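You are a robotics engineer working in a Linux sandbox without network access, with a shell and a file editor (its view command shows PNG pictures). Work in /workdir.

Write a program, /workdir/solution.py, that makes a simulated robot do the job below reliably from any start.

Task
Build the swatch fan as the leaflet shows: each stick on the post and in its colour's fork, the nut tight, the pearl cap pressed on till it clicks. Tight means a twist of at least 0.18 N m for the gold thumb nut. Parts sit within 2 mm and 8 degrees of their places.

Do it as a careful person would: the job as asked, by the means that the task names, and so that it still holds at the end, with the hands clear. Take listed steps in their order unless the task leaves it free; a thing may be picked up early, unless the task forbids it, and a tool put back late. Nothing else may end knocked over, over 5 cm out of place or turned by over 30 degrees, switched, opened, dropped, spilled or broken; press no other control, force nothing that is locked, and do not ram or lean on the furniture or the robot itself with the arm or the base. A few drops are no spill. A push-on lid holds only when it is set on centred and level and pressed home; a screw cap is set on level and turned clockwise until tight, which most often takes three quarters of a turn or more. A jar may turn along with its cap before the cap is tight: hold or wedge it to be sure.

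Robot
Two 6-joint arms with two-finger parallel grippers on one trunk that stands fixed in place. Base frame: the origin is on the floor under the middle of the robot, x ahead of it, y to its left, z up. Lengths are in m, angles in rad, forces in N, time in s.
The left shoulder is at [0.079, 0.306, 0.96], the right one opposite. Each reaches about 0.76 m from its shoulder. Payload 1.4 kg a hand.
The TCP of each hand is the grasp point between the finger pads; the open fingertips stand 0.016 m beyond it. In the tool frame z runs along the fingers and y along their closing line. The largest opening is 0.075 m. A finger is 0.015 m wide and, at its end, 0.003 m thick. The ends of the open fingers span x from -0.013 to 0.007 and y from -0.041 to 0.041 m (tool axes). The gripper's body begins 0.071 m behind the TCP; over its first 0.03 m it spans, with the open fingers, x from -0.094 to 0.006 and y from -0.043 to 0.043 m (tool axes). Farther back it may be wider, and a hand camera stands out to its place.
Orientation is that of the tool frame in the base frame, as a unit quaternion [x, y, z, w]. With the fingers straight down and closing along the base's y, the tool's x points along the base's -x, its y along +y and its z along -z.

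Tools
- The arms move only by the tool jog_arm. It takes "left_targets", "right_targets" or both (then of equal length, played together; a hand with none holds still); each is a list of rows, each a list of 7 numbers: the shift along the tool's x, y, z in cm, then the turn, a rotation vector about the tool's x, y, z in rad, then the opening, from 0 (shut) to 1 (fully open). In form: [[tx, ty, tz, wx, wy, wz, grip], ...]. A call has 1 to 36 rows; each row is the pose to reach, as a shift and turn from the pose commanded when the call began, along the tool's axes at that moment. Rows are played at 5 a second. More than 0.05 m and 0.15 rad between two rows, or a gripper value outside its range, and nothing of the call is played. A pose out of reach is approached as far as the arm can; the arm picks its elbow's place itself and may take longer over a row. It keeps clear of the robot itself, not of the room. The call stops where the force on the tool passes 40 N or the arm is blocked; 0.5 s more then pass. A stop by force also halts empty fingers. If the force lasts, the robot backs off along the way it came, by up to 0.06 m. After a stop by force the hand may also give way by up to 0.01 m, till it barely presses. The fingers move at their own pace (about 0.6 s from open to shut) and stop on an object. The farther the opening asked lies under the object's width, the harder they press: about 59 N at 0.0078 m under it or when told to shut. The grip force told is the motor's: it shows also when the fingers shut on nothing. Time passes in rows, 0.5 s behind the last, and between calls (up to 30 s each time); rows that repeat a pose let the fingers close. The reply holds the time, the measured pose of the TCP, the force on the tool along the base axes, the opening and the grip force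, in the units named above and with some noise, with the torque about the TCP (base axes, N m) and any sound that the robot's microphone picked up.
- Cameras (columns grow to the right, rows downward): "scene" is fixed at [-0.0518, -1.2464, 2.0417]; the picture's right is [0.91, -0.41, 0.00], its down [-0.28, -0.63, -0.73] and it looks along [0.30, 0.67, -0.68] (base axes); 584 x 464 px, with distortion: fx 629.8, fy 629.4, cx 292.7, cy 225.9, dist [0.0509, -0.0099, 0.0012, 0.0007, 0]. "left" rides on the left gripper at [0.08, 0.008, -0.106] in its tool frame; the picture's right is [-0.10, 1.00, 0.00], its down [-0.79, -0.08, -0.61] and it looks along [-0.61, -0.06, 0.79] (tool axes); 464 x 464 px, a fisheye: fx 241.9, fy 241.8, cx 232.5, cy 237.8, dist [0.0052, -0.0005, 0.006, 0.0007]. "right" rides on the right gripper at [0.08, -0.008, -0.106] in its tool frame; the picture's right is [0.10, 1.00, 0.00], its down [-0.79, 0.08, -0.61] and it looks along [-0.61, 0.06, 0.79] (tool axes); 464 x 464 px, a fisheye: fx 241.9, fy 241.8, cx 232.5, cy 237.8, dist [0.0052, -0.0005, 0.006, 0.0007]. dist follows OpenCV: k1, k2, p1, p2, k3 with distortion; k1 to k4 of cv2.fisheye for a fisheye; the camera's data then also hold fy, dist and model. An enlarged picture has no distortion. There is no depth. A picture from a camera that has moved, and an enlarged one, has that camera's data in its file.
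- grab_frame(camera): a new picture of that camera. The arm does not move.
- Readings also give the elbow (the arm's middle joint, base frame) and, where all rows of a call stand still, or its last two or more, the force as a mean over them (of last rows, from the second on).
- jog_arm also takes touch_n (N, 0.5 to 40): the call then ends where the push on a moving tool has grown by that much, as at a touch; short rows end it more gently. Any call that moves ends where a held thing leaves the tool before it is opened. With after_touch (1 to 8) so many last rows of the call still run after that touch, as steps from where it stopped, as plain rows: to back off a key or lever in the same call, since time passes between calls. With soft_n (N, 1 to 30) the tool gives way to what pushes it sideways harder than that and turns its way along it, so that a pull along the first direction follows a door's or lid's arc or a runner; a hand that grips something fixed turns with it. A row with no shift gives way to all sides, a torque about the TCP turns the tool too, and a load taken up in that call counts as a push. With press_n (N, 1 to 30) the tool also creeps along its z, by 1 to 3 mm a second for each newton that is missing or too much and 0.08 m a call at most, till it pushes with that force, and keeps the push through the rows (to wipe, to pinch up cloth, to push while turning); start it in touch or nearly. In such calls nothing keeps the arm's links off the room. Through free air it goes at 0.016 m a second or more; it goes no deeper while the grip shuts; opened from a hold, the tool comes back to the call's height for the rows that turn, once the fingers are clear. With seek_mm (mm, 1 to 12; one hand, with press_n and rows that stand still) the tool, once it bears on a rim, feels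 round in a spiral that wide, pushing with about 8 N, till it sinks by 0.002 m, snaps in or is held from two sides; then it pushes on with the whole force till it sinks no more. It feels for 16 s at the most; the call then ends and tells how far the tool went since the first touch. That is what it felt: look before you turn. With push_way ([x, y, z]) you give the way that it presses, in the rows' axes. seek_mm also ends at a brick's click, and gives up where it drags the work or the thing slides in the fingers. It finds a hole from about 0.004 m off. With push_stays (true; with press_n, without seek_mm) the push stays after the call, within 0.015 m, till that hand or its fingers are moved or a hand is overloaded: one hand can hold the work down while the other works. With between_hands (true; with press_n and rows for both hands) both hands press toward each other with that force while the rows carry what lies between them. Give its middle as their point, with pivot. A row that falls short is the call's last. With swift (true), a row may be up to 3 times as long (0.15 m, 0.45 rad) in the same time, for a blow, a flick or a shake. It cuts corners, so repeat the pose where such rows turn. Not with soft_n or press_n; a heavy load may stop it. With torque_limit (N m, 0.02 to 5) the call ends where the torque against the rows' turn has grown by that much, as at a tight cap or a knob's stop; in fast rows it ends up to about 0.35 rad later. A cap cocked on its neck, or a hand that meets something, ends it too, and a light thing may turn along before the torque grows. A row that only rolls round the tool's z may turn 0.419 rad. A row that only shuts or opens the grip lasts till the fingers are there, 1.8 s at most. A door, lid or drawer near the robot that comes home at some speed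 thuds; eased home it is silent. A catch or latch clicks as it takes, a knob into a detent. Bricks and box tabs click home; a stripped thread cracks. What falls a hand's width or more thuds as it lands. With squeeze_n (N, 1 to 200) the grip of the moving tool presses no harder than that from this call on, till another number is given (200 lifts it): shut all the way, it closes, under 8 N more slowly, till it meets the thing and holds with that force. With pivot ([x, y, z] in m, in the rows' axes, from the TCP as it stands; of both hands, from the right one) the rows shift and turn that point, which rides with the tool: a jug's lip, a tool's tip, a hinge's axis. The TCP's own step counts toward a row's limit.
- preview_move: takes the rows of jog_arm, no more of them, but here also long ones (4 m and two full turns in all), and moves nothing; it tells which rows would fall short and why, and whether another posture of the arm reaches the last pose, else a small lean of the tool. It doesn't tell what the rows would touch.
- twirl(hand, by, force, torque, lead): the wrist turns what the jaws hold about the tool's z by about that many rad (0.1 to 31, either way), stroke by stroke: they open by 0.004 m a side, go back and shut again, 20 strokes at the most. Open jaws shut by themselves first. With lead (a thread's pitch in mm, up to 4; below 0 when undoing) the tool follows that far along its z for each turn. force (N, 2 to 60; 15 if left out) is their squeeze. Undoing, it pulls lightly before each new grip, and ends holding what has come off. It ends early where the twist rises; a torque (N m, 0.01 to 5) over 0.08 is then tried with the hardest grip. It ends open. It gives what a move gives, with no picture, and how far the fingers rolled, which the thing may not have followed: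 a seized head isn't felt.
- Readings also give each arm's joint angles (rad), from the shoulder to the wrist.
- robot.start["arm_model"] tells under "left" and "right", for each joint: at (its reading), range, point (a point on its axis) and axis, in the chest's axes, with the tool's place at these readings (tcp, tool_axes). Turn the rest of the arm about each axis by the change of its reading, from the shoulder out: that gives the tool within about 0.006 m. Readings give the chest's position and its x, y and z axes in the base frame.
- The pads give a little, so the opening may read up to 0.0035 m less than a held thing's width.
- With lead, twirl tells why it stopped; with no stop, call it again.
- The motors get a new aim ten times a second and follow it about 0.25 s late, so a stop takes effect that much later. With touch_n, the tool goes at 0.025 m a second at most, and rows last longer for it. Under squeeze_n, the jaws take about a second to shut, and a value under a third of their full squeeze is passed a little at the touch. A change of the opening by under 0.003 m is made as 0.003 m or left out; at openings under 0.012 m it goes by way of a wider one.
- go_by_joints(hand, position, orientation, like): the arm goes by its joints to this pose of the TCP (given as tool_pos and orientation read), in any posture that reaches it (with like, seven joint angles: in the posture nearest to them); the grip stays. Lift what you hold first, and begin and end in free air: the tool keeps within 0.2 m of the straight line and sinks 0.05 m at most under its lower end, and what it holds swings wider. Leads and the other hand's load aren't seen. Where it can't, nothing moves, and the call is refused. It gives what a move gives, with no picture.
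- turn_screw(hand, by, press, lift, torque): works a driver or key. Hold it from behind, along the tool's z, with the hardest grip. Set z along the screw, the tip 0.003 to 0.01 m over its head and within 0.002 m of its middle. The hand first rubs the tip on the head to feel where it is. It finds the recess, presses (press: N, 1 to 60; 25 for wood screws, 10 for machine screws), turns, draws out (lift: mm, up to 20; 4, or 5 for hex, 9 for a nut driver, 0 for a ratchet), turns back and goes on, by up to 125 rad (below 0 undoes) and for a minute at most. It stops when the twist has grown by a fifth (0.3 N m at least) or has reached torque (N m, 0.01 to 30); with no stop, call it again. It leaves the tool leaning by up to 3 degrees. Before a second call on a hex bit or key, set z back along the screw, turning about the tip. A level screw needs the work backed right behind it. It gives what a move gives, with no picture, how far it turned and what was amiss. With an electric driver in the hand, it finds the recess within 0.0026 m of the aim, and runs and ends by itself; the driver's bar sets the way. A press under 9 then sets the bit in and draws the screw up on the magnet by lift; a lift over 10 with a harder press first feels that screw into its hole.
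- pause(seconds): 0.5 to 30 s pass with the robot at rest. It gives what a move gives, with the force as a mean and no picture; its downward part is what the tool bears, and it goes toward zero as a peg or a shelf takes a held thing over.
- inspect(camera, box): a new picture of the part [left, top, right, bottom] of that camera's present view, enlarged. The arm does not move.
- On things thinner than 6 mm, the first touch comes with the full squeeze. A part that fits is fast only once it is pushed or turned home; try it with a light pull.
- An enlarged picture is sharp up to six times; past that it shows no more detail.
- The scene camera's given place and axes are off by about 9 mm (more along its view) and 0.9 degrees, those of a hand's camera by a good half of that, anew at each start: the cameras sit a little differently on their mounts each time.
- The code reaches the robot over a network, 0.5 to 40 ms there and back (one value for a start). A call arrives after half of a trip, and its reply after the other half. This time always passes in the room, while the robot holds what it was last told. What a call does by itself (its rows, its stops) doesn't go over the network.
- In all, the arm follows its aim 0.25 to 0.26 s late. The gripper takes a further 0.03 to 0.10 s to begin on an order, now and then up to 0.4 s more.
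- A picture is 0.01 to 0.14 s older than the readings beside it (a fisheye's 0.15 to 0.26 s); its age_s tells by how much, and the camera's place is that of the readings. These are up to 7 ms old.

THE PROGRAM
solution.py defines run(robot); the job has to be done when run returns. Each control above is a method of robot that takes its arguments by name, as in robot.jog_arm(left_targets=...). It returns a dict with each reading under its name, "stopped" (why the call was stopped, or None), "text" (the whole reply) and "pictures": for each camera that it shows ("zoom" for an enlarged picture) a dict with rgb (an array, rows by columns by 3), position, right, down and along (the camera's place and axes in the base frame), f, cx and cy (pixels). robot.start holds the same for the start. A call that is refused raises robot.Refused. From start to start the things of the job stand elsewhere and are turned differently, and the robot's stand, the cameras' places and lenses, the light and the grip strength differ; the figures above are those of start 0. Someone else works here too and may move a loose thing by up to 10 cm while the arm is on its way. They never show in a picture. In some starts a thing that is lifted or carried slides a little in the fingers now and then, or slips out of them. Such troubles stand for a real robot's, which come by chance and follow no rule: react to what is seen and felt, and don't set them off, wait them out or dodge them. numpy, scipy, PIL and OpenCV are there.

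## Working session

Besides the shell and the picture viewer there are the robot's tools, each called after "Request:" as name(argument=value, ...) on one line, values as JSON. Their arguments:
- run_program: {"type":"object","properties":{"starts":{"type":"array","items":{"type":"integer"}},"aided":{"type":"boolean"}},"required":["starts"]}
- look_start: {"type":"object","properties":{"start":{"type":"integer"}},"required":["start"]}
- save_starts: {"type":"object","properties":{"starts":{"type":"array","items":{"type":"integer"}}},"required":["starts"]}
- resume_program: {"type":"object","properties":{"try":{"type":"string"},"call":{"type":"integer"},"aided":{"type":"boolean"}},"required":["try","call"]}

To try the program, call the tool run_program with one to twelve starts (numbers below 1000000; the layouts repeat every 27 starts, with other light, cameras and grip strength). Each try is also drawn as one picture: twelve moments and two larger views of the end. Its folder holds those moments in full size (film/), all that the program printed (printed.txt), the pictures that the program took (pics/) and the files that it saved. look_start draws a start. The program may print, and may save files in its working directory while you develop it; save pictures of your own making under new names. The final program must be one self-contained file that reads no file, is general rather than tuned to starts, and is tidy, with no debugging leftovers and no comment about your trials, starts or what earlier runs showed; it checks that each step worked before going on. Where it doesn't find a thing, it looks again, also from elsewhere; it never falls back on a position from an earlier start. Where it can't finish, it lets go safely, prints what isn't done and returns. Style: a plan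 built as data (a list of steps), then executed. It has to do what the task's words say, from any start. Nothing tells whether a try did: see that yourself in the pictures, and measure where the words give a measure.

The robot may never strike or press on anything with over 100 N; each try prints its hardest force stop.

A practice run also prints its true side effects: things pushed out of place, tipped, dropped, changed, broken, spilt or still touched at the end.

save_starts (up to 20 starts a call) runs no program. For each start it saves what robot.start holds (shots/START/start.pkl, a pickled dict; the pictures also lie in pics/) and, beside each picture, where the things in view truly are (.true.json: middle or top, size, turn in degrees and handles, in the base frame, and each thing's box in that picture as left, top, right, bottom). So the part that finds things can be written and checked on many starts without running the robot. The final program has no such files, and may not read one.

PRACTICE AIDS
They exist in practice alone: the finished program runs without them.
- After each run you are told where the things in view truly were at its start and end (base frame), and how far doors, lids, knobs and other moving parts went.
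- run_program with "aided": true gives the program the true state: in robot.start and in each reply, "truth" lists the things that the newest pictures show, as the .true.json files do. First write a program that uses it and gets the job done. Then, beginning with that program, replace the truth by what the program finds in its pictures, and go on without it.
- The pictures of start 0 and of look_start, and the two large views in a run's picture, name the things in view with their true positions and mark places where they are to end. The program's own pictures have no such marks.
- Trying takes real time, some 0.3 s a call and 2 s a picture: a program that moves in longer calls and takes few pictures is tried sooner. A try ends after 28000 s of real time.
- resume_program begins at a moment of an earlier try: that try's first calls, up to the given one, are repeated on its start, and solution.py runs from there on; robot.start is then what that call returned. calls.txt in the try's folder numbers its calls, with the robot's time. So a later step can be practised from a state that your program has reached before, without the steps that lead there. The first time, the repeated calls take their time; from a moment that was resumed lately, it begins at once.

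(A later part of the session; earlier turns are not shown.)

```bash
cd /workdir; cat src/30_vision.py src/50_parts.py
```

```text
# ---------------------------------------------------------------- pictures

GREY = 160.0
Fit = namedtuple("Fit", "pose information support count")


def given_pose(picture):
    axes = np.array([picture["right"], picture["down"], picture["along"]]).T
    return twist(untwist(frame(axes, picture["position"])))


def sample(image, pixels):
    flat = pixels.reshape(-1, 2).astype(np.float32)
    padded = np.vstack([flat, np.zeros((1024 - len(flat) % 1024, 2), np.float32)]).reshape(-1, 1024, 2)
    values = cv2.remap(image, padded, None, cv2.INTER_LINEAR, borderMode=cv2.BORDER_REPLICATE)
    return values.reshape(-1, *image.shape[2:])[:len(flat)].reshape(pixels.shape[:-1] + image.shape[2:])


def blur(image, sigma):
    return cv2.GaussianBlur(image, (0, 0), sigma)


class Lens:
    def __init__(self, picture):
        self.focal = np.array([picture["f"], picture.get("fy", picture["f"])], float)
        self.centre = np.array([picture["cx"], picture["cy"]], float)
        self.size = np.array(picture["rgb"].shape[1::-1]) - 1.0
        self.fisheye = picture.get("model") == "fisheye"
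        self.bend = np.r_[picture["dist"][::-1], 1] if self.fisheye else None

    def project(self, points):
        """Pixels of points in the camera's frame."""
        if self.fisheye:
            radius = norm(points[..., :2]) + 1e-12
            angle = np.arctan2(radius, points[..., 2])
            scale = angle * np.polyval(self.bend, angle ** 2) / radius
        else:
            scale = 1 / np.maximum(points[..., 2], 1e-4)
        return points[..., :2] * scale[..., None] * self.focal + self.centre

    def shows(self, points):
        pixels = self.project(points)
        return ((pixels > 3) & (pixels < self.size - 3)).all(-1) & (points[..., 2] > 0.5 * norm(points))


class View:
    """A picture from a hand's camera, balanced so that the table is a plain grey."""

    def __init__(self, picture, arm):
        self.arm, self.lens, self.width = arm, Lens(picture), arm.width
        self.raw = picture["rgb"].astype(np.float32)
        plain = given_pose(picture)
        if self.lens.fisheye:
            self.joints = arm.chain.inverse(plain @ inv(arm.given_mount))[0]
            self.aside = np.eye(4)
        else:
            ahead = frame((arm.chain.forward(arm.joints)[0] @ arm.given_mount)[:3, :3], plain[:3, 3])
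            self.joints = arm.chain.inverse(ahead @ inv(arm.given_mount))[0]
            self.aside = inv(ahead) @ plain
        self.calibrated = None

    def update(self):
        if self.calibrated is not self.arm.errors:
            self.calibrated = self.arm.errors
            self.tool_pose = self.arm.tool_at(self.joints)

    @property
    def tool(self):
        self.update()
        return self.tool_pose

    @property
    def camera(self):
        return self.tool @ self.arm.camera_on_tool() @ self.aside

    @property
    def eye(self):
        return self.camera[:3, 3]

    @property
    def image(self):
        return self.raw * self.arm.gain.astype(np.float32)

    def pixels(self, points):
        return self.lens.project(carry(inv(self.camera), points))

    def sees(self, points):
        """Which points are in the picture and not behind the gripper."""
        to_tool = inv(self.tool)
        local, eye = carry(to_tool, points), carry(to_tool, self.eye)
        part = (eye[0] - 7 * MM) / np.maximum(eye[0] - local[..., 0], 1e-6)
        y, z = np.moveaxis((eye + (local - eye) * part[..., None])[..., 1:], -1, 0)
        outer = self.width / 2 + np.interp(z, np.array([-50, -12, 15]) * MM, np.array([27, 9, 4.5]) * MM)
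        hidden = (z < -58 * MM) & (np.abs(y) < outer + 10 * MM)
        for side in (-1, 1):
            inner = side * eye[1] + (self.width / 2 - side * eye[1]) * (1 - 4.7 * (TIP - z))
            inner = np.minimum(inner, self.width / 2) - 1.2 * MM
            hidden |= (z < TIP + 1.5 * MM) & (side * y > inner) & (side * y < outer)
        return self.lens.shows(carry(inv(self.camera), points)) & ~(hidden & (part < 1))

    def at_height(self, point, height):
        """The point at that height on the line of sight through the given one."""
        return point + (self.eye - point) * (height - point[2]) / (self.eye - point)[2]

    def plan_view(self, area, height):
        """The picture laid onto a level plane, and where it shows that plane."""
        points = area.points(height)
        return sample(blur(self.image, 0.5), self.pixels(points)), self.sees(points)

    def balance(self):
        """Sets this camera's gain from the bare table in the picture."""
        points = grid(np.arange(0.33, 0.6, 0.005), self.eye[1] + span(0.25, 0.005), [TABLE])
        colours = sample(blur(self.raw, 1.5), self.pixels(points[self.sees(points)])) + 1
        tint = colours / colours.mean(1, keepdims=True)
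        plain = colours[norm(tint - np.median(tint, 0)) < np.percentile(norm(tint - np.median(tint, 0)), 50)]
        bright = plain.mean(1)
        self.arm.gain = GREY / plain[(bright >= np.percentile(bright, 50)) & (bright <= np.percentile(bright, 85))].mean(0)


class Area:
    """A rectangle of the table, cut into square cells."""

    def __init__(self, xs, ys, cell):
        self.xs, self.ys, self.cell = np.arange(*xs, cell), np.arange(*ys, cell), cell

    def points(self, height):
        return grid(self.xs, self.ys, [height]).reshape(len(self.xs), len(self.ys), 3)

    def kernel_points(self, radius):
        steps = span(radius, self.cell)
        return np.meshgrid(steps, steps, indexing="ij")

    def peaks(self, score, count, apart):
        """The best places of a score map, with their cells."""
        score, found = score.copy(), []
        for _ in range(count):
            i, j = np.unravel_index(score.argmax(), score.shape)
            found.append((np.array([self.xs[i], self.ys[j]]), (i, j)))
            score[np.hypot(self.xs[:, None] - self.xs[i], self.ys - self.ys[j]) < apart] = -np.inf
        return found


def correlate(image, kernel):
    return cv2.filter2D(image.astype(np.float32), -1, kernel.astype(np.float32), borderType=cv2.BORDER_CONSTANT)


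# A model is a function of the eye's place in the thing's own frame.  It gives
# the edges to be seen from there, a row for each sample: its point, the way out
# of the thing, the way along the edge, the colour inside less the colour outside
# (zero: unknown), and a weight.

def edges(points, outward, along, contrast, weight=1.0):
    points = np.asarray(points, float)
    parts = [np.broadcast_to(np.asarray(part, float), points.shape) for part in (outward, along, contrast)]
    return np.hstack([points, *parts, np.broadcast_to(np.reshape(weight, (-1, 1)), (len(points), 1))])


def circle(middle, radius, count, contrast, weight=1.0):
    angles = (np.arange(count) + 0.5) * 2 * np.pi / count
    return edges(middle + radius * heading(angles), heading(angles), heading(angles + np.pi / 2), contrast, weight)


def straight(start, end, count, outward, contrast, weight=1.0):
    """A straight edge; its ends are given in mm."""
    points = np.linspace(start, end, count) * MM
    return edges(points, outward, unit(np.subtract(end, start)), contrast, weight)


def placed(pose, model_edges):
    moved = model_edges.copy()
    moved[:, :3] = carry(pose, model_edges[:, :3])
    moved[:, 3:9] = (model_edges[:, 3:9].reshape(-1, 3) @ pose[:3, :3].T).reshape(-1, 6)
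    return moved


def behind(points, eye, pose, xs, half_width):
    """Which points a flat rectangle, lying in the pose's xy plane, hides from the eye."""
    local, eye = carry(inv(pose), points), carry(inv(pose), eye)
    under = local[:, 2] * np.sign(eye[2]) < -0.6 * MM
    hit = eye + (local - eye) * (eye[2] / np.where(under, eye[2] - local[:, 2], 1))[:, None]
    return under & (hit[:, 0] > xs[0]) & (hit[:, 0] < xs[1]) & (np.abs(hit[:, 1]) < half_width)


def visible_edges(view, model, pose, masked=True):
    found = model(carry(inv(pose), view.eye))
    return found[view.sees(carry(pose, found[:, :3]))] if masked else found


def search(view, model, pose, offsets, depth, masked=True, most=90):
    """The pose, of those offset from the given one, whose edges have most of their contrast, and that share."""
    found = visible_edges(view, model, pose, masked)
    if len(found) < 8:
        return pose, 0.0
    found = found[np.linspace(0, len(found) - 1, min(most, len(found))).astype(int)]
    size = depth * view.lens.focal[0] / norm(view.eye - pose[:3, 3])
    image = blur(view.image, max(0.4 * size, 0.5))
    poses = pose @ twist(offsets)
    seen = inv(view.camera) @ poses
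    inside, outside = (sample(image, view.lens.project(carry(seen, found[:, :3] + side * depth * found[:, 3:6])))
                       for side in (-1, 1))
    contrast, step = found[:, 9:12], inside - outside
    along = (step * unit(contrast)).sum(-1)
    stray = norm(step - along[..., None] * unit(contrast))
    share = np.clip((along - 0.5 * stray) / (0.5 * norm(contrast) + 1e-6), -0.3, 1)
    share = np.where(norm(contrast) > 0, share, np.minimum(norm(step) / 30, 1))
    scores = share @ found[:, 12] / found[:, 12].sum()
    return poses[scores.argmax()], scores.max()


def trace(image, lens, seen, found, reach):
    """For each edge sample: the edge's pixel in the picture, its normal, and how clear it is."""
    points = carry(seen, found[:, :3])
    pixels = lens.project(points)
    outward, along = (lens.project(points + 1e-4 * found[:, i:i + 3] @ seen[:3, :3].T) - pixels for i in (3, 6))
    along = unit(along)
    normal = along[:, ::-1] * [1, -1]
    normal *= np.where((normal * outward).sum(1) < 0, -1, 1)[:, None]
    steps = span(reach + 2, 0.5)
    lines = pixels[:, None] + steps[:, None] * normal[:, None]
    profile = sum(sample(image, lines + side * along[:, None]) for side in (-0.8, 0, 0.8)) / 3
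    slope = -2 * ndimage.gaussian_filter1d(profile, 1.2, axis=1, order=1, mode="nearest")
    contrast = found[:, 9:12]
    slope = np.where(norm(contrast)[:, None] > 0, (slope * unit(contrast)[:, None]).sum(-1), norm(slope))
    peak = (slope[:, 1:-1] >= slope[:, :-2]) & (slope[:, 1:-1] > slope[:, 2:])
    merit = np.where(peak, np.minimum(slope[:, 1:-1], 40), 0) * np.exp(-(steps[1:-1] / reach) ** 2 / 2)
    rows, best = np.arange(len(found)), merit.argmax(1) + 1
    before, top, after = (slope[rows, best + i] for i in (-1, 0, 1))
    distance = steps[best] + np.clip(0.25 * (before - after) / np.minimum(before - 2 * top + after, -1e-6), -0.5, 0.5)
    clear = np.clip((top - 2.5) / 12, 0, 1) * (merit.max(1) > 0)
    return pixels + distance[:, None] * normal, normal, clear


def refine(views, model, pose, spread, reach=3 * MM, expected=None, masked=True):
    """Fits a model to the edges in the views.  spread tells how far it may be from the expected pose."""
    expected = pose if expected is None else expected
    prior = np.diag(1 / np.asarray(spread) ** 2)
    images, cameras = [view.image for view in views], [inv(view.camera) for view in views]
    information, support, count = np.zeros((6, 6)), 0.0, 0
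    for shrink in (1.0, 0.7, 0.45, 0.3, 0.2, 0.2):
        traces = []
        for view, image, to_camera in zip(views, images, cameras):
            found = visible_edges(view, model, pose, masked)
            scale = view.lens.focal[0] / norm(view.eye - pose[:3, 3])
            pixels = max(shrink * reach * scale, 1.3, 0.4 * MM * scale)
            if len(found) > 3:
                traces.append((view.lens, to_camera, found, pixels, max(0.35, 0.15 * MM * scale),
                               *trace(image, view.lens, to_camera @ pose, found, pixels)))
        if not traces:
            return Fit(pose, np.zeros((6, 6)), 0.0, 0)
        for _ in range(3):
            information, slope, good, total, count = np.zeros((6, 6)), np.zeros(6), 0.0, 0.0, 0
            nudged = pose @ twist(np.vstack([np.zeros(6), 1e-6 * np.eye(6)]))
            for lens, to_camera, found, pixels, noise, target, normal, clear in traces:
                off = ((lens.project(carry(to_camera @ nudged, found[:, :3])) - target) * normal).sum(-1)
                rate, off = (off[1:] - off[0]).T * 1e6, off[0]
                weight = clear * found[:, 12] / (1 + (off / (0.45 * pixels)) ** 2) ** 2 / (2 * noise) ** 2
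                information += rate.T @ (rate * weight[:, None])
                slope += rate.T @ (weight * off)
                near = (clear > 0.1) & (np.abs(off) < 2.2 * noise)
                good, total, count = good + found[near, 12].sum(), total + found[:, 12].sum(), count + near.sum()
            step = np.linalg.solve(information + prior, slope + prior @ untwist(inv(expected) @ pose))
            pose, support = pose @ twist(-step), good / total
    return Fit(pose, information, support, count)


def agreement(view, model, pose):
    """The share of a model's edges that the picture shows just where they should be."""
    found = visible_edges(view, model, pose)
    if len(found) < 8:
        return 0.0
    target, normal, clear = trace(view.image, view.lens, inv(view.camera) @ pose, found, 1.5)
    off = ((view.pixels(carry(pose, found[:, :3])) - target) * normal).sum(1)
    return np.average(clear * np.exp(-(off / 0.6) ** 2), weights=found[:, 12])


def spread(xy, z, tilt, yaw):
    """Allowed errors of a pose, from mm and degrees."""
    return np.r_[np.array([xy, xy, z]) * MM, np.array([tilt, tilt, yaw]) * DEG]


def nudges(xy, z=(0,), yaw=(0,)):
    """Offsets for a search, from mm and degrees."""
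    return grid(xy, xy, z, [0], [0], yaw) * np.repeat([MM, DEG], 3)


# ---------------------------------------------------------------- cover, nut and cap

class Part:
    """A turned part.  Its frame is in its middle, with z along its axis; the figures are given in mm.

    profile and faces hold radii and heights, bite is how far past the middle the fingertips are to go,
    and home is the height over the table at which its underside is to end.
    """

    def __init__(self, name, colour, profile, faces, bore, bite, home):
        self.name, self.colour, self.bite, self.home = name, colour, bite * MM, home * MM
        self.radius, self.height = np.max(profile, 0) * MM
        middle = np.array([0, self.height / 2])
        self.profile, self.faces, self.bore = np.array(profile) * MM - middle, np.array(faces) * MM - middle, bore * MM
        self.hull = np.vstack([circle((0, 0, z), radius, 60, 0)[:, :3] for radius, z in self.profile])

    def fills(self, width):
        """Whether fingers that are so far apart hold this part."""
        return -4 * MM < width - 2 * self.radius < 1.5 * MM

    def model(self, eye):
        """The outline, and the rim and hole of the flat face that is in view."""
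        sight = unit(eye)
        across = unit(np.cross(sight, (0.01, 0.002, 1)))
        flat = self.hull @ np.array([across, np.cross(sight, across)]).T / (1 - self.hull @ sight / norm(eye))[:, None]
        loop = cv2.convexHull((flat / MM).astype(np.float32), returnPoints=False)[:, 0]
        loop = np.r_[loop, loop[0]]
        walked = np.r_[0, np.cumsum(norm(np.diff(flat[loop], axis=0)))]
        points = np.stack([np.interp(np.linspace(0, walked[-1], 48, endpoint=False), walked, values)
                           for values in self.hull[loop].T], -1)
        along = unit(np.roll(points, -1, 0) - np.roll(points, 1, 0))
        parts = [edges(points, unit(np.cross(along, sight)), along, 0)]
        for radius, z in self.faces:
            if np.sign(z) * unit(eye - (0, 0, z))[2] > 0.2:
                rim = circle((0, 0, z), radius, 40, 0, 0.7)
                parts += [rim[rim[:, 3:6] @ sight > 0.2], circle((0, 0, z), self.bore, 14, 0, 1.5)]
        return np.vstack(parts)


COVER = Part("hub cover", (140, 115, 108), profile=[(15.6, 0), (16, 0.4), (16, 7.6), (15.6, 8)],
             faces=[(15.6, 8), (15.6, 0)], bore=3, bite=2.5, home=44)
NUT = Part("thumb nut", (125, 95, 32), profile=[(8, 0), (13, 4.3), (13.3, 5.7), (13.3, 11.6), (12.6, 13)],
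           faces=[(12.4, 13), (8, 0)], bore=2.85, bite=3.5, home=52)
CAP = Part("pearl cap", WHITE, profile=[(7.9, 0), (8.5, 0.6), (8.5, 12), (6.4, 16), (1, 18)],
           faces=[(7.7, 0)], bore=2.85, bite=6, home=67)


def pointing(axis, place):
    """A pose with its z along the axis."""
    lean = np.arccos(np.clip(axis[2], -1, 1))
    return frame(rot(lean * heading(np.arctan2(axis[1], axis[0]) + np.pi / 2)), place)


AXES = [rot(tilt * DEG * heading(angle))[:, 2] for tilt in range(0, 181, 18)
        for angle in np.linspace(0, 2 * np.pi, max(1, int(19 * np.sin(tilt * DEG))), endpoint=False)]


def quality(view, part, fit):
    """The share of a fitted part's edges that the picture shows crisply.  Shading does not count."""
    found = visible_edges(view, part.model, fit.pose)
    if len(found) < 12:
        return 0.0
    points = carry(fit.pose, found[:, :3])
    pixels = view.pixels(points)
    normal = unit(view.pixels(points + 1e-4 * found[:, 6:9] @ fit.pose[:3, :3].T) - pixels)[:, ::-1] * [1, -1]
    step = max(0.25 * MM * view.lens.focal[0] / norm(view.eye - fit.pose[:3, 3]), 1)
    light = blur(np.log(view.image + 12), 0.6 * step)
    lines = sample(light, pixels[:, None] + step * np.arange(-4, 5)[:, None] * normal[:, None])
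    crisp = norm(1.5 * (lines[:, 2:5] - lines[:, 4:7]) - 0.5 * (lines[:, :3] - lines[:, 6:])).max(1)
    return fit.support * np.average(np.clip((crisp - 0.02) / 0.06, 0, 1), weights=found[:, 12])


def merit(view, part, fit):
    """What speaks for a fit: the edges that are there less those that are not."""
    return (quality(view, part, fit) - 0.5) * visible_edges(view, part.model, fit.pose)[:, 12].sum()


def locate(view, part, pose, reach):
    """The part, lying as in the pose, within so many mm of it: how much speaks for it, and where."""
    offsets = nudges(span(reach, 1))
    offsets[:, :3] = offsets[:, :3] @ pose[:3, :3]
    pose, share = search(view, part.model, pose, offsets, 0.8 * MM)
    return (share - 0.55) * visible_edges(view, part.model, pose)[:, 12].sum(), pose


def find_part(views, part, places, reach):
    """The part near a place given for each view, however it lies: a fit for each view."""
    tries = [[locate(view, part, pointing(axis, place), reach) for view, place in zip(views, places)]
             for axis in AXES if part is not COVER or axis[2] > 0]
    tries.sort(key=lambda found: -sum(score for score, _ in found))
    upward = [found for found in tries[6:] if found[0][1][2, 2] > 0.9]
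    results = [[refine([view], part.model, pose, spread(8, 8, 15, 1), 1.5 * MM) for view, (_, pose) in zip(views, found)]
               for found in tries[:6] + upward[:2]]
    return max(results, key=lambda fits: sum(merit(view, part, fit) for view, fit in zip(views, fits))
               - 30 * norm(fits[0].pose[:3, 2] - fits[-1].pose[:3, 2]))


def fit_part(view, part, pose, reach, slack=(1.5, 2)):
    """The part, sought up to so many mm from a pose; slack is the doubt in height (mm) and level (degrees)."""
    pose = locate(view, part, pose, reach)[1]
    return refine([view], part.model, pose, spread(8, *slack, 1), 1.5 * MM)


def is_part(view, part, fit, least=0.55):
    points = carry(fit.pose, 0.6 * part.hull[::7])
    colours = sample(blur(view.image, 2), view.pixels(points))
    return quality(view, part, fit) > least and (part is COVER or np.mean(likeness(colours, part.colour)) > 0.25)


def sighted_from(views, fits):
    """The pose on which fits in several views agree; each tells little of the depth."""
    weights = [np.eye(3) - 0.95 * np.outer(*[unit(view.eye - fit.pose[:3, 3])] * 2) for view, fit in zip(views, fits)]
    place = np.linalg.solve(sum(weights), sum(weight @ fit.pose[:3, 3] for weight, fit in zip(weights, fits)))
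    return pointing(unit(sum(fit.pose[:3, 2] for fit in fits)), place)


def round_spots(view, part, area, count):
    """Places in the picture with a round outline of the part's size and about its colour, best first."""
    points = area.points(TABLE + 6 * MM + part.height / 2)
    shown = view.sees(points)
    middles = view.pixels(points[shown])
    radii = (1.04 * part.radius * view.lens.focal[0] / norm(points[shown] - view.eye))[:, None, None]
    light = blur(np.log(view.image + 12), 0.8)
    slopes = [cv2.Sobel(light, -1, *order, scale=1 / 8) for order in ((1, 0), (0, 1))]
    ways = heading(np.arange(20) * np.pi / 10)[:, :2]
    rim = 0
    for way in ways:
        across, along = (norm(slopes[0] * x + slopes[1] * y) for x, y in (way, (way[1], -way[0])))
        edge = np.clip((across - along) / 0.05, -0.5, 1).astype(np.float32)
        rim = rim + sample(edge, middles[:, None] + radii * np.outer([0.92, 1.0, 1.1], way)).max(1) / len(ways)
    inner = sample(blur(view.image, 1.0), middles[:, None] + 0.55 * radii * ways[::2])
    score = np.zeros(shown.shape)
    score[shown] = rim * (0.4 + 0.6 * likeness(inner, part.colour).mean(1))
    return [(np.r_[place, points[0, 0, 2]], score[cell]) for place, cell in area.peaks(score, count, 18 * MM)]


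def footing(views, part, pose, yaws):
    """For each yaw of the hand, from 0 to 1: how uneven or high it is where the fingers would come down."""
    low = carry(pose, part.hull)[:, 2].min()
    spots = grid(span(10, 1) * MM, np.multiply.outer([-1, 1], part.radius + np.arange(2, 11) * MM).ravel(), [0])
    points = carry(turn("z", yaws, (*pose[:2, 3], low + 3 * MM)), spots)
    costs, seen = 0, 0
    for view in views:
        scale = MM * view.lens.focal[0] / norm(view.eye - pose[:3, 3])
        light = np.log(view.image + 12)
        fine = blur(light, 0.35 * scale)
        slope = np.hypot(*(norm(cv2.Sobel(fine - blur(light, 1.2 * scale), -1, *order)) for order in ((1, 0), (0, 1))))
        cost = cv2.dilate(np.clip(slope * scale / 8 / 0.06 - 0.5, 0, 1).astype(np.float32), np.ones((7, 7)))
        if low < TABLE + 4 * MM:
            cost = np.maximum(cost, np.clip(fine[..., 0] - fine[..., 2] - 0.2, 0, 0.2) / 0.2)
        own = np.zeros(cost.shape, np.float32)
        cv2.fillConvexPoly(own, cv2.convexHull(view.pixels(carry(pose, 1.12 * part.hull)).astype(np.int32)), 1)
        shown = view.sees(points) & (sample(own, view.pixels(points)) < 0.5)
        costs, seen = costs + shown * sample(cost, view.pixels(points)), seen + shown
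    return costs.sum(1) / np.maximum(seen.sum(1), 1)
```

```bash
cd /workdir; cat src/40_models.py src/80_plan.py src/90_dev.py
```

```text
# ---------------------------------------------------------------- the kit

NAMES = ["red", "orange", "yellow", "green", "teal", "blue", "purple", "pink", "white", "black"]
COLOURS = np.array([[175, 30, 45], [222, 108, 40], [212, 182, 35], [55, 147, 65], [40, 142, 135],
                    [45, 82, 175], [105, 46, 150], [213, 112, 153], [212, 212, 212], [30, 30, 33]], float)
WHITE = np.full(3, 205.0)
PLATE = np.array([92.0, 92.0, 102.0])
BRIGHTER = np.array([50.0, 55.0, 65.0])

STAND_RADIUS = 102 * MM
PLATE_TOP = 10 * MM
COLLAR_TOP = 22 * MM
SLEEVE_TOP, SLEEVE_RADIUS = 44 * MM, 5.4 * MM
PIN_TOP, PIN_RADIUS = 76 * MM, 2.5 * MM
THREAD_TOP = 57 * MM
PRONG = 5 * MM
FORKS = (189 - 22 * np.arange(10)) * DEG
STICK_THICK = 2 * MM
STICK_WIDE = 11 * MM
STICK_ENDS = (-10 * MM, 124 * MM)
STICK_MIDDLE = np.array([57, 0, 0]) * MM
STICK_HELD = np.array([61, 0, 0]) * MM
STICK_BEARS = np.array([(0, 0, 0), (91, 0, 0)]) * MM
ON_RAILS = TABLE + 22 * MM
BOARD_TOP = TABLE + 8 * MM


def seat(number):
    """A stick's place on the stand.  Its frame is on its top, amid the ring, with x toward the nail."""
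    return turn("z", FORKS[number], (0, 0, COLLAR_TOP + STICK_THICK * (number + 1)))


def finger_model(width):
    """The outline of both fingers' ends, in the tool's frame."""
    dark, pad, parts = np.full(3, -70.0), width / 2 / MM, []
    for side in (-1, 1):
        parts.append(straight((7, side * (pad + 3.1), 14), (7, side * (pad + 6.2), -6), 14, (0, side, 0), dark))
        parts.append(straight((7, side * (pad + 1.3), 15.9), (7, side * (pad + 2.2), 15.9), 4, (0, 0, 1), dark, 2))
    return lambda eye: np.vstack(parts)


def stick_edges(number, eye, contrast=BRIGHTER):
    """A stick's outline and stripe."""
    ring, hole = circle((0, 0, 0), 9.6 * MM, 32, contrast), circle((0, 0, 0), 5.8 * MM, 20, contrast)
    hole[:, 3:6] *= -1
    parts = [ring[ring[:, 3] < 0.7], hole]
    plain = NAMES[number] == "white"
    for side in (-1, 1):
        end = 92 if plain else 27
        parts.append(straight((12, side * 5.5, 0), (end, side * 5.5, 0), (end - 7) // 3, (0, side, 0), contrast))
    outline = np.vstack(parts)
    sight = unit(eye - outline[:, :3])
    wall = (sight * outline[:, 3:6]).sum(1)
    outline[wall > 0, 2] -= STICK_THICK * 0.6
    outline[:, 12] *= np.where(wall > 0.25, 0.3, 1)
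    parts = [outline]
    if not plain:
        paint = COLOURS[number] - WHITE
        parts += [straight((33, side * 4.1, 0), (91, side * 4.1, 0), 16, (0, side, 0), paint, 0.6) for side in (-1, 1)]
        parts += [straight((x, -2.5, 0), (x, 2.5, 0), 5, (way, 0, 0), paint) for x, way in ((30, -1), (93.3, 1))]
    return np.vstack(parts)


def behind_stick(points, eye, pose):
    return behind(points, eye, pose, STICK_ENDS, 7.5 * MM) | behind(points, eye, pose, (-11 * MM, 11 * MM), 11 * MM)


def behind_post(points, eye):
    """Which points, given on the stand, its post hides from the eye."""
    way = eye - points
    nearest = -(points * way)[:, :2].sum(1) / (way[:, :2] ** 2).sum(1)
    hidden = np.zeros(len(points), bool)
    for radius, top in ((SLEEVE_RADIUS, SLEEVE_TOP), (PIN_RADIUS, PIN_TOP)):
        part = np.clip(nearest, 0, np.maximum((top - points[:, 2]) / way[:, 2], 0))
        hidden |= (points[:, 2] < top) & (norm((points + part[:, None] * way)[:, :2]) < radius + 0.5 * MM)
    return hidden


def stick_over_stand(number, on_stand):
    """A stick with this pose on the stand, where it may show against anything, less what the post hides."""
    def model(eye):
        found = stick_edges(number, eye, 0)
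        return found[~behind_post(carry(on_stand, found[:, :3]), carry(on_stand, eye))]

    return model


def stick_blobs(number):
    """A stick as a coarse search sees it: a bar with a ring."""
    ring = circle((0, 0, 0), 10.5 * MM, 16, BRIGHTER)
    parts = [ring[ring[:, 3] < 0.7], circle((0, 0, 0), 5.5 * MM, 8, -BRIGHTER)]
    paint = BRIGHTER if NAMES[number] == "white" else COLOURS[number] - 0.7 * GREY
    for side in (-1, 1):
        parts.append(straight((13, side * 5.5, 0), (26, side * 5.5, 0), 3, (0, side, 0), BRIGHTER))
        parts.append(straight((36, side * 5, 0), (88, side * 5, 0), 8, (0, side, 0), paint))
    if NAMES[number] != "white":
        parts.append(straight((30, -2, 0), (30, 2, 0), 4, (-1, 0, 0), COLOURS[number] - WHITE))
    return lambda eye: np.vstack(parts)


def plate_edges():
    """The dots and the lettering."""
    top, ink = PLATE_TOP / MM, WHITE - PLATE
    parts = [circle(72 * MM * heading(angle) + (0, 0, PLATE_TOP), 5 * MM, 14, colour - PLATE)
             for angle, colour in zip(FORKS, COLOURS)]
    for x, way in ((-38.8, -1), (-36.9, 1), (-32.2, -1), (-27.2, 1), (-23.7, -1), (17.6, 1), (21.5, -1)):
        parts.append(straight((x, -61, top), (x, -63, top), 3, (way, 0, 0), ink))
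    for x in (-34.5, -6, 19, 28, 35.5):
        for y, way in ((-57.7, 1), (-66.3, -1)):
            parts.append(straight((x - 1, y, top), (x + 1, y, top), 2, (0, way, 0), ink))
    return np.vstack(parts)


def stand_model(laid, held=None, coarse=False):
    """The stand with so many sticks on it; held is the pose, on the stand, of a stick that hides some of it."""
    rim = circle((0, 0, PLATE_TOP - 1.5 * MM), STAND_RADIUS + 0.2 * MM, 100, PLATE - GREY, 0.6)
    bare = np.vstack([plate_edges()[:140] if coarse else plate_edges(), rim])
    covers = [seat(number) for number in range(laid)] + ([] if held is None else [held])

    def model(eye):
        parts = [bare]
        for number in range(laid):
            part = placed(seat(number), stick_blobs(number)(eye) if coarse
                          else stick_edges(number, carry(inv(seat(number)), eye)))
            part[:, 12] *= 0.5 if coarse else 0.05
            parts.append(part[norm(part[:, :2]) > 28 * MM])
        found = np.vstack(parts)
        hidden = ((eye - found[:, :3])[:, :2] * found[:, 3:5]).sum(1) > 20 * MM
        hidden &= norm(found[:, :2]) > STAND_RADIUS - MM
        hidden |= behind_post(found[:, :3], eye)
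        for pose in covers:
            hidden |= behind_stick(found[:, :3], eye, pose)
        for number in range(10):
            for drop in (-2 * MM, 5 * MM, 11 * MM):
                hidden |= (found[:, 2] < COLLAR_TOP) & behind(
                    found[:, :3], eye, raised(seat(number), -drop), (85 * MM, 98 * MM), 11 * MM)
        return found[~hidden]

    return model


def likeness(image, colour):
    """How much each pixel has this colour, whatever the shade that it lies in."""
    seen, wanted = np.log(image + 12), np.log(np.asarray(colour) + 12)
    tint, wanted_tint = seen - seen.mean(-1, keepdims=True), wanted - wanted.mean()
    light = seen.mean(-1) - wanted.mean()
    strength = norm(wanted_tint)
    if strength < 0.15:
        lit = (light + 0.9) / 0.2 if wanted.mean() > 5 else (0.65 - light) / 0.3
        return np.clip(lit, 0, 1) * np.exp(-(norm(tint) / 0.25) ** 2)
    along = tint @ wanted_tint / strength ** 2
    across = norm(tint - along[..., None] * wanted_tint)
    return np.clip((along - 0.45) / 0.25, 0, 1) * np.exp(-(across / (0.08 + 0.17 * strength)) ** 2 - light ** 2)


def pale_lines(image, cells):
    """How much each pixel belongs to something white that is narrower than so many cells."""
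    light = np.log(image.min(-1) + 12).astype(np.float32)
    proud = cv2.morphologyEx(light, cv2.MORPH_TOPHAT, cv2.getStructuringElement(cv2.MORPH_ELLIPSE, (cells, cells)))
    return np.clip((proud - 0.05) / 0.15, 0, 1) * likeness(image, WHITE)


WORK_X, WORK_Y = (0.26, 0.76), (-0.62, 0.62)


def stand_guesses(view):
    """Places in the picture that hold a grey disc of the stand's size, darker and bluer than what is around it."""
    area = Area(WORK_X, WORK_Y, 5 * MM)
    image, shown = view.plan_view(area, TABLE + PLATE_TOP)
    light = blur(np.log(image + 12), 0.8)
    pale = np.where(shown, 2 * light[..., 0] - light[..., 2], np.nan)
    ways = heading(np.arange(0, 360, 15) * DEG)[:, :2] / area.cell
    inside, outside = (np.array([ndimage.shift(pale, -radius * way, order=0, cval=np.nan) for way in ways])
                       for radius in (STAND_RADIUS - 10 * MM, STAND_RADIUS + 11 * MM))
    steps = np.clip((outside - inside) / 0.3, -0.5, 1)
    rim = np.nansum(steps, 0) / np.maximum(np.isfinite(steps).sum(0), 14)
    grey = np.exp(-((light.mean(-1) - np.log(PLATE[0] + 12)) / 0.4) ** 2 - (light.std(-1) / 0.14) ** 2)
    disc = np.hypot(*area.kernel_points(0.095)) < 0.095
    score = rim * (1 + correlate(grey * shown, disc) / np.maximum(correlate(shown, disc), 0.6 * disc.sum())) / 2
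    return [place for place, cell in area.peaks(score, 3, 0.05) if score[cell] > 0.25]


def stick_guesses(view, number, count=5):
    """Poses in the picture that look like this stick, best first, with their scores."""
    area = Area(WORK_X, (max(view.eye[1] - 0.33, WORK_Y[0]), min(view.eye[1] + 0.33, WORK_Y[1])), 2.5 * MM)
    image, shown = view.plan_view(area, ON_RAILS - 5 * MM)
    white = pale_lines(image, 9) * shown
    paint = white if NAMES[number] == "white" else likeness(image, COLOURS[number]) * shown
    xs, ys = area.kernel_points(0.075)
    angles, scores = np.arange(0, 360, 6) * DEG, []
    for angle in angles:
        along = xs * np.cos(angle) + ys * np.sin(angle) + STICK_MIDDLE[0]
        across = np.abs(ys * np.cos(angle) - xs * np.sin(angle))
        ring = np.hypot(along, across)
        stripe, flank = ((along > 0.033) & (along < 0.12) & (across >= a) & (across < b)
                         for a, b in ((0, 0.004), (0.01, 0.016)))
        neck = ((ring > 0.0065) & (ring < 0.0095)) | ((along > 0.007) & (along < 0.027) & (across < 0.004))
        beside = (ring < 0.004) | ((along > -0.016) & (along < 0.027) & (ring > 0.013) & (across < 0.016)
                                   & ((across > 0.009) | (along < 0)))
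        painted = correlate(paint, stripe / stripe.sum() - flank / flank.sum())
        ringed = correlate(white, neck / neck.sum() - beside / beside.sum())
        scores.append(np.maximum(painted, 0) * (0.25 + np.clip(ringed, -0.2, 0.75)))
    scores = np.array(scores)
    return [(turn("z", angles[scores[:, i, j].argmax()], (*place, ON_RAILS - 5 * MM)) @ shift(*-STICK_MIDDLE),
             scores[:, i, j].max()) for place, (i, j) in area.peaks(scores.max(0), count, 0.025)]


def fit_stand(view, pose, laid, reach, held=None, slack=(1.5, 0.3)):
    """The stand, sought up to so many mm from a pose; slack is the doubt in height (mm) and level (degrees)."""
    def model(coarse):
        return stand_model(laid, None if held is None else inv(pose) @ held, coarse)

    pose = levelled(pose, TABLE)
    if reach > 3:
        heights = span(2 * slack[0], 6) if slack[0] > 3 else [0]
        for offsets, depth in ((nudges(span(reach, max(2, reach / 6)), heights, span(0.7 * reach, 2)), 3 * MM),
                               (nudges(span(3, 1), span(3, 3), span(2, 1)), 2 * MM),
                               (nudges(span(1, 1), [0], np.add.outer(span(44, 22), span(1, 1)).ravel()), 2 * MM)):
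            pose = search(view, model(True), pose, offsets, depth, most=200)[0]
    return refine([view], model(False), pose, spread(10, *slack, 6), 2.5 * MM, levelled(pose, TABLE))


def find_stand(view, laid, slack, near=(), held=None):
    """The stand anywhere in the picture, or None; near holds likely places."""
    for place in [*near, *stand_guesses(view)]:
        offsets = nudges(span(20, 4), span(slack[0], 12), np.arange(0, 360, 4))
        pose = search(view, stand_model(laid, coarse=True), shift(*place, TABLE), offsets, 3 * MM)[0]
        fit = fit_stand(view, pose, laid, 10, held, slack)
        if is_stand(fit, laid):
            return fit
    return None


def is_stand(fit, laid):
    return fit.support > 0.68 - 0.016 * laid and fit.count > 55


def fit_stick(view, number, pose, reach, slack=(2, 1), stand=None):
    """A stick, sought up to so many mm from a pose; slack is the doubt in height (mm) and level (degrees)."""
    expected = pose
    if reach > 2:
        heights = span(1.5 * slack[0], 5)
        middle = shift(*STICK_MIDDLE)
        for offsets, depth in ((nudges(span(reach, 2), heights, span(min(reach, 12), 2)), 2.2 * MM),
                               (nudges(span(2, 1), span(slack[0] / 2, 2.5), span(2, 1)), 1.5 * MM)):
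            pose = search(view, stick_blobs(number), pose, untwist(middle @ twist(offsets) @ inv(middle)), depth)[0]
        expected = raised(pose, expected[2, 3] - pose[2, 3])
    model = partial(stick_edges, number) if stand is None else stick_over_stand(number, inv(stand) @ pose)
    return refine([view], model, pose, spread(10, *slack, 8), 1.8 * MM, expected)


def follow_stick(view, number, pose, stand):
    """A held stick: about where it is thought to be, unless it clearly has swung or slid in the fingers."""
    model = stick_over_stand(number, inv(stand) @ pose)
    fit = refine([view], model, pose, spread(2, 0.5, 0.3, 2), 1.8 * MM)
    swings = turn("y", np.array([-7, -3.5, 3.5, 7]) * DEG, STICK_HELD) @ shift(*-STICK_HELD)
    others = [refine([view], model, pose @ swing, spread(2, 1.2, 1.2, 2), 1.8 * MM) for swing in swings]
    if fit.support < 0.72:
        others += [fit_stick(view, number, pose, 4, (2, 4), stand), fit_stick(view, number, pose, 16, (6, 8), stand)]
    return max([fit] + [other for other in others if is_stick(other, count=20)],
               key=lambda one: agreement(view, model, one.pose) + 0.12 * (one is fit))


def hue(colour, white):
    """A colour as it compares with a white in the same light."""
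    light = np.log(colour + 12) - np.log(white + 12)
    mean = light.mean(-1, keepdims=True)
    return np.concatenate([(light - mean) / np.hypot(norm(light - mean), 0.25)[..., None], 0.7 * mean], -1)


def has_colour(view, number, pose):
    """Whether a stick's stripe is more like this stick's than like any other's."""
    colours = []
    for xs in (np.arange(34, 70, 2), np.arange(13, 27, 2)):
        points = carry(pose, grid(xs, [-1, 0, 1], [0]) * MM)
        points = points[view.sees(points)]
        if len(points) < 6:
            return False
        colours.append(np.median(sample(view.image, view.pixels(points)), 0))
    return norm(hue(COLOURS, WHITE) - hue(*colours)).argmin() == number


def is_stick(fit, support=0.66, count=40):
    return fit.support > support and fit.count > count


def find_stick(views, number):
    """This stick anywhere in the pictures: the view and the fit, or None."""
    guesses = [(score, view, pose) for view in views for pose, score in stick_guesses(view, number) if score > 0.1]
    found = []
    for score, view, pose in sorted(guesses, key=lambda guess: -guess[0]):
        fit = fit_stick(view, number, pose, 10, (12, 3))
        if is_stick(fit) and has_colour(view, number, fit.pose) and (NAMES[number] != "white" or fit.support > 0.84):
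            found.append((view, fit))
            if fit.support > 0.84 and fit.count > 70:
                return view, fit
    return max(found, key=lambda pair: pair[1].support * pair[1].count ** 0.3, default=None)


def table_front(views):
    """The x of the table's front edge."""
    area = Area((0.15, 0.42), (-0.2, 0.2), 3 * MM)
    steps, seen = 0, 0
    for view in views:
        image, shown = view.plan_view(area, TABLE)
        shown = ndimage.binary_erosion(shown, iterations=3, border_value=1)
        steps = steps + shown * ndimage.gaussian_filter1d(np.log(image[..., 0] + 12), 2, axis=0, order=1)
        seen = seen + shown
    return area.xs[np.median(steps / np.maximum(seen, 1), axis=1).argmax()]


def clutter(views, stand, front, laid):
    """The points of the table, but for the stand, on which something lies."""
    area = Area((front + 0.02, 0.8), (-0.45, 0.45), 3 * MM)
    points = area.points(TABLE + 4 * MM)
    seen, bare = np.zeros(points.shape[:2]), np.zeros(points.shape[:2])
    for view in views:
        image, shown = view.plan_view(area, TABLE + 4 * MM)
        wide = 0.13 if laid else 0.112
        for height, radius in ((0, 0.116), (0.025, wide), (0.047, wide), (0.065, 0.015), (0.08, 0.015)):
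            crossing = points + (view.eye - points) * height / (view.eye[2] - TABLE)
            shown &= norm(crossing[..., :2] - stand[:2, 3]) > radius
        light = blur(np.log(image + 12), 0.8)
        tinted = norm(light - light.mean(-1, keepdims=True)) > 0.13
        rough = np.abs(light.mean(-1) - blur(light.mean(-1), 3)) > 0.085
        shown = ndimage.binary_erosion(shown, iterations=2)
        seen += shown
        bare += shown & ~ndimage.binary_dilation(tinted | rough)
    covered = ndimage.binary_opening(bare < 0.25 * seen, np.ones((4, 4)))
    return points[ndimage.binary_erosion(covered)][:, :2]


# ---------------------------------------------------------------- the plan

def plan(job):
    """The steps: a name, what to call, and its arguments."""
    return [
        ("find the fingertips", job.learn_hands),
        ("calibrate the arms", job.calibrate),
        ("find the sticks", job.find_sticks),
        ("bring the stand within reach", job.face_stand, range(5)),
        *[(f"lay the {NAMES[number]} stick", job.lay_stick, number) for number in range(5)],
        ("turn the stand", job.face_stand, range(5, 10)),
        *[(f"lay the {NAMES[number]} stick", job.lay_stick, number) for number in range(5, 10)],
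        ("look over the table", job.take_stock),
        ("put on the hub cover", job.fit_cover),
        ("put on the thumb nut", job.start_nut),
        ("tighten the thumb nut", job.tighten_nut),
        ("press on the pearl cap", job.fit_cap),
    ]


def attempt(job, step, arguments, tries=5):
    """Does a step, and does it again if it fails.  Returns the last trouble, or None."""
    for count in range(tries):
        job.again = count > 0
        try:
            if job.again:
                job.let_go()
                if job.front is not None:
                    job.look_at_stand(job.arms[count % 2])
            step(*arguments)
            return None
        except (Trouble, job.robot.Refused) as trouble:
            last = trouble
            note('TROUBLE', trouble)
    return last


def run(robot):
    job = Job(robot)
    steps = plan(job)
    for index, (name, step, *arguments) in enumerate(steps):
        trouble = attempt(job, step, arguments)
        if trouble:
            print(f"Stopped because {trouble}. Not done: {'; '.join(left[0] for left in steps[index:])}.")
            break
        note('DONE', name, job)
    for last_step in (job.let_go, *(arm.park for arm in job.arms)):
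        try:
            last_step()
        except (Trouble, robot.Refused) as trouble:
            print(f"The hands may not be clear: {trouble}.")


# ---- dev tail
import pickle, traceback, glob, io, os, time as _time
np.set_printoptions(precision=2, suppress=True, linewidth=220)
_OUT = open('out.txt', 'w'); _LOG = []; _STATE = {}
class _P(pickle.Pickler):
    def persistent_id(s, o):
        if isinstance(o, type) and globals().get(o.__name__) is o and o.__module__ == Job.__module__: return o.__name__
        if isinstance(o, _Rec): return '_robot'
        if isinstance(o, Part): return next(k for k in ('COVER', 'NUT', 'CAP') if globals()[k] is o)
class _U(pickle.Unpickler):
    def persistent_load(s, n): return _STATE['robot'] if n == '_robot' else globals()[n]
def note(*a):
    n = sum(1 for e in _LOG if e[2].get('pictures'))
    if isinstance(a[0], str) and a[0] == 'TROUBLE': print(*a)
    if isinstance(a[0], str) and a[0] == 'DONE':
        job = a[2]; a = a[:2]
        last = _LOG[-1][2]
        with open(f'snap_{len(_LOG) - 1 + _STATE.get("base", 0):04d}.pkl', 'wb') as f:
            _P(f).dump((job, a[1], _STATE['robot'].start, len(_LOG) - 1 + _STATE.get('base', 0), _STATE.get('reading')))
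    _OUT.write(f'[{len(_LOG) - 1}/{n - 1}] ' + ' '.join(('%.4g' % x if isinstance(x, float) else str(x)) for x in a) + '\n'); _OUT.flush()
class _Rec:
    def __init__(s, robot): s._r = robot; s.start = robot.start; s.Refused = robot.Refused; _LOG.append(('start', {}, robot.start))
    def __getattr__(s, name):
        def call(**kw):
            try: r = getattr(s._r, name)(**kw)
            except s.Refused as e:
                note('REFUSED', name, e); _LOG.append((name, kw, {'refused': str(e)})); raise
            _LOG.append((name, kw, r))
            x = [l for l in r.get('text', '').split('\n') if not l.startswith(('left_', 'right_', 'chest', 'time:')) and 'joints allow' not in l and l.strip()]
            if name not in ('grab_frame', 'inspect') and (x or r.get('stopped')): note('   >>', name, r.get('stopped') or '', ' | '.join(x)[:500])
            return r
        return call
_run, _Job, _plan = run, Job, plan
def run(robot):
    global plan
    rec = _STATE['robot'] = _Rec(robot); t0 = _time.time()
    try:
        if os.path.exists('/workdir/dev/resume.txt') and robot.start.get('time', 1) > 0.5:
            job, done, start, base, _ = _U(open(open('/workdir/dev/resume.txt').read().strip(), 'rb')).load()
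            rec.start = start; _STATE['base'] = base; _STATE['resumed'] = job
            fresh = Job(rec)
            for k, v in fresh.__dict__.items(): job.__dict__.setdefault(k, v)
            for a, b in zip(job.arms, fresh.arms):
                for k, v in b.__dict__.items(): a.__dict__.setdefault(k, v)
            def plan(j):
                j.__dict__ = job.__dict__
                steps = _plan(j)
                return steps[[s[0] for s in steps].index(done) + 1:]
        if os.path.exists('/workdir/dev/hook.py'): exec(open('/workdir/dev/hook.py').read(), globals())
        _run(rec)
    except Exception:
        note(traceback.format_exc()); print(traceback.format_exc()[-300:])
    finally:
        note('END real', _time.time() - t0, 'cpu', _time.process_time())
        pickle.dump(_LOG, open('log.pkl', 'wb'))
```

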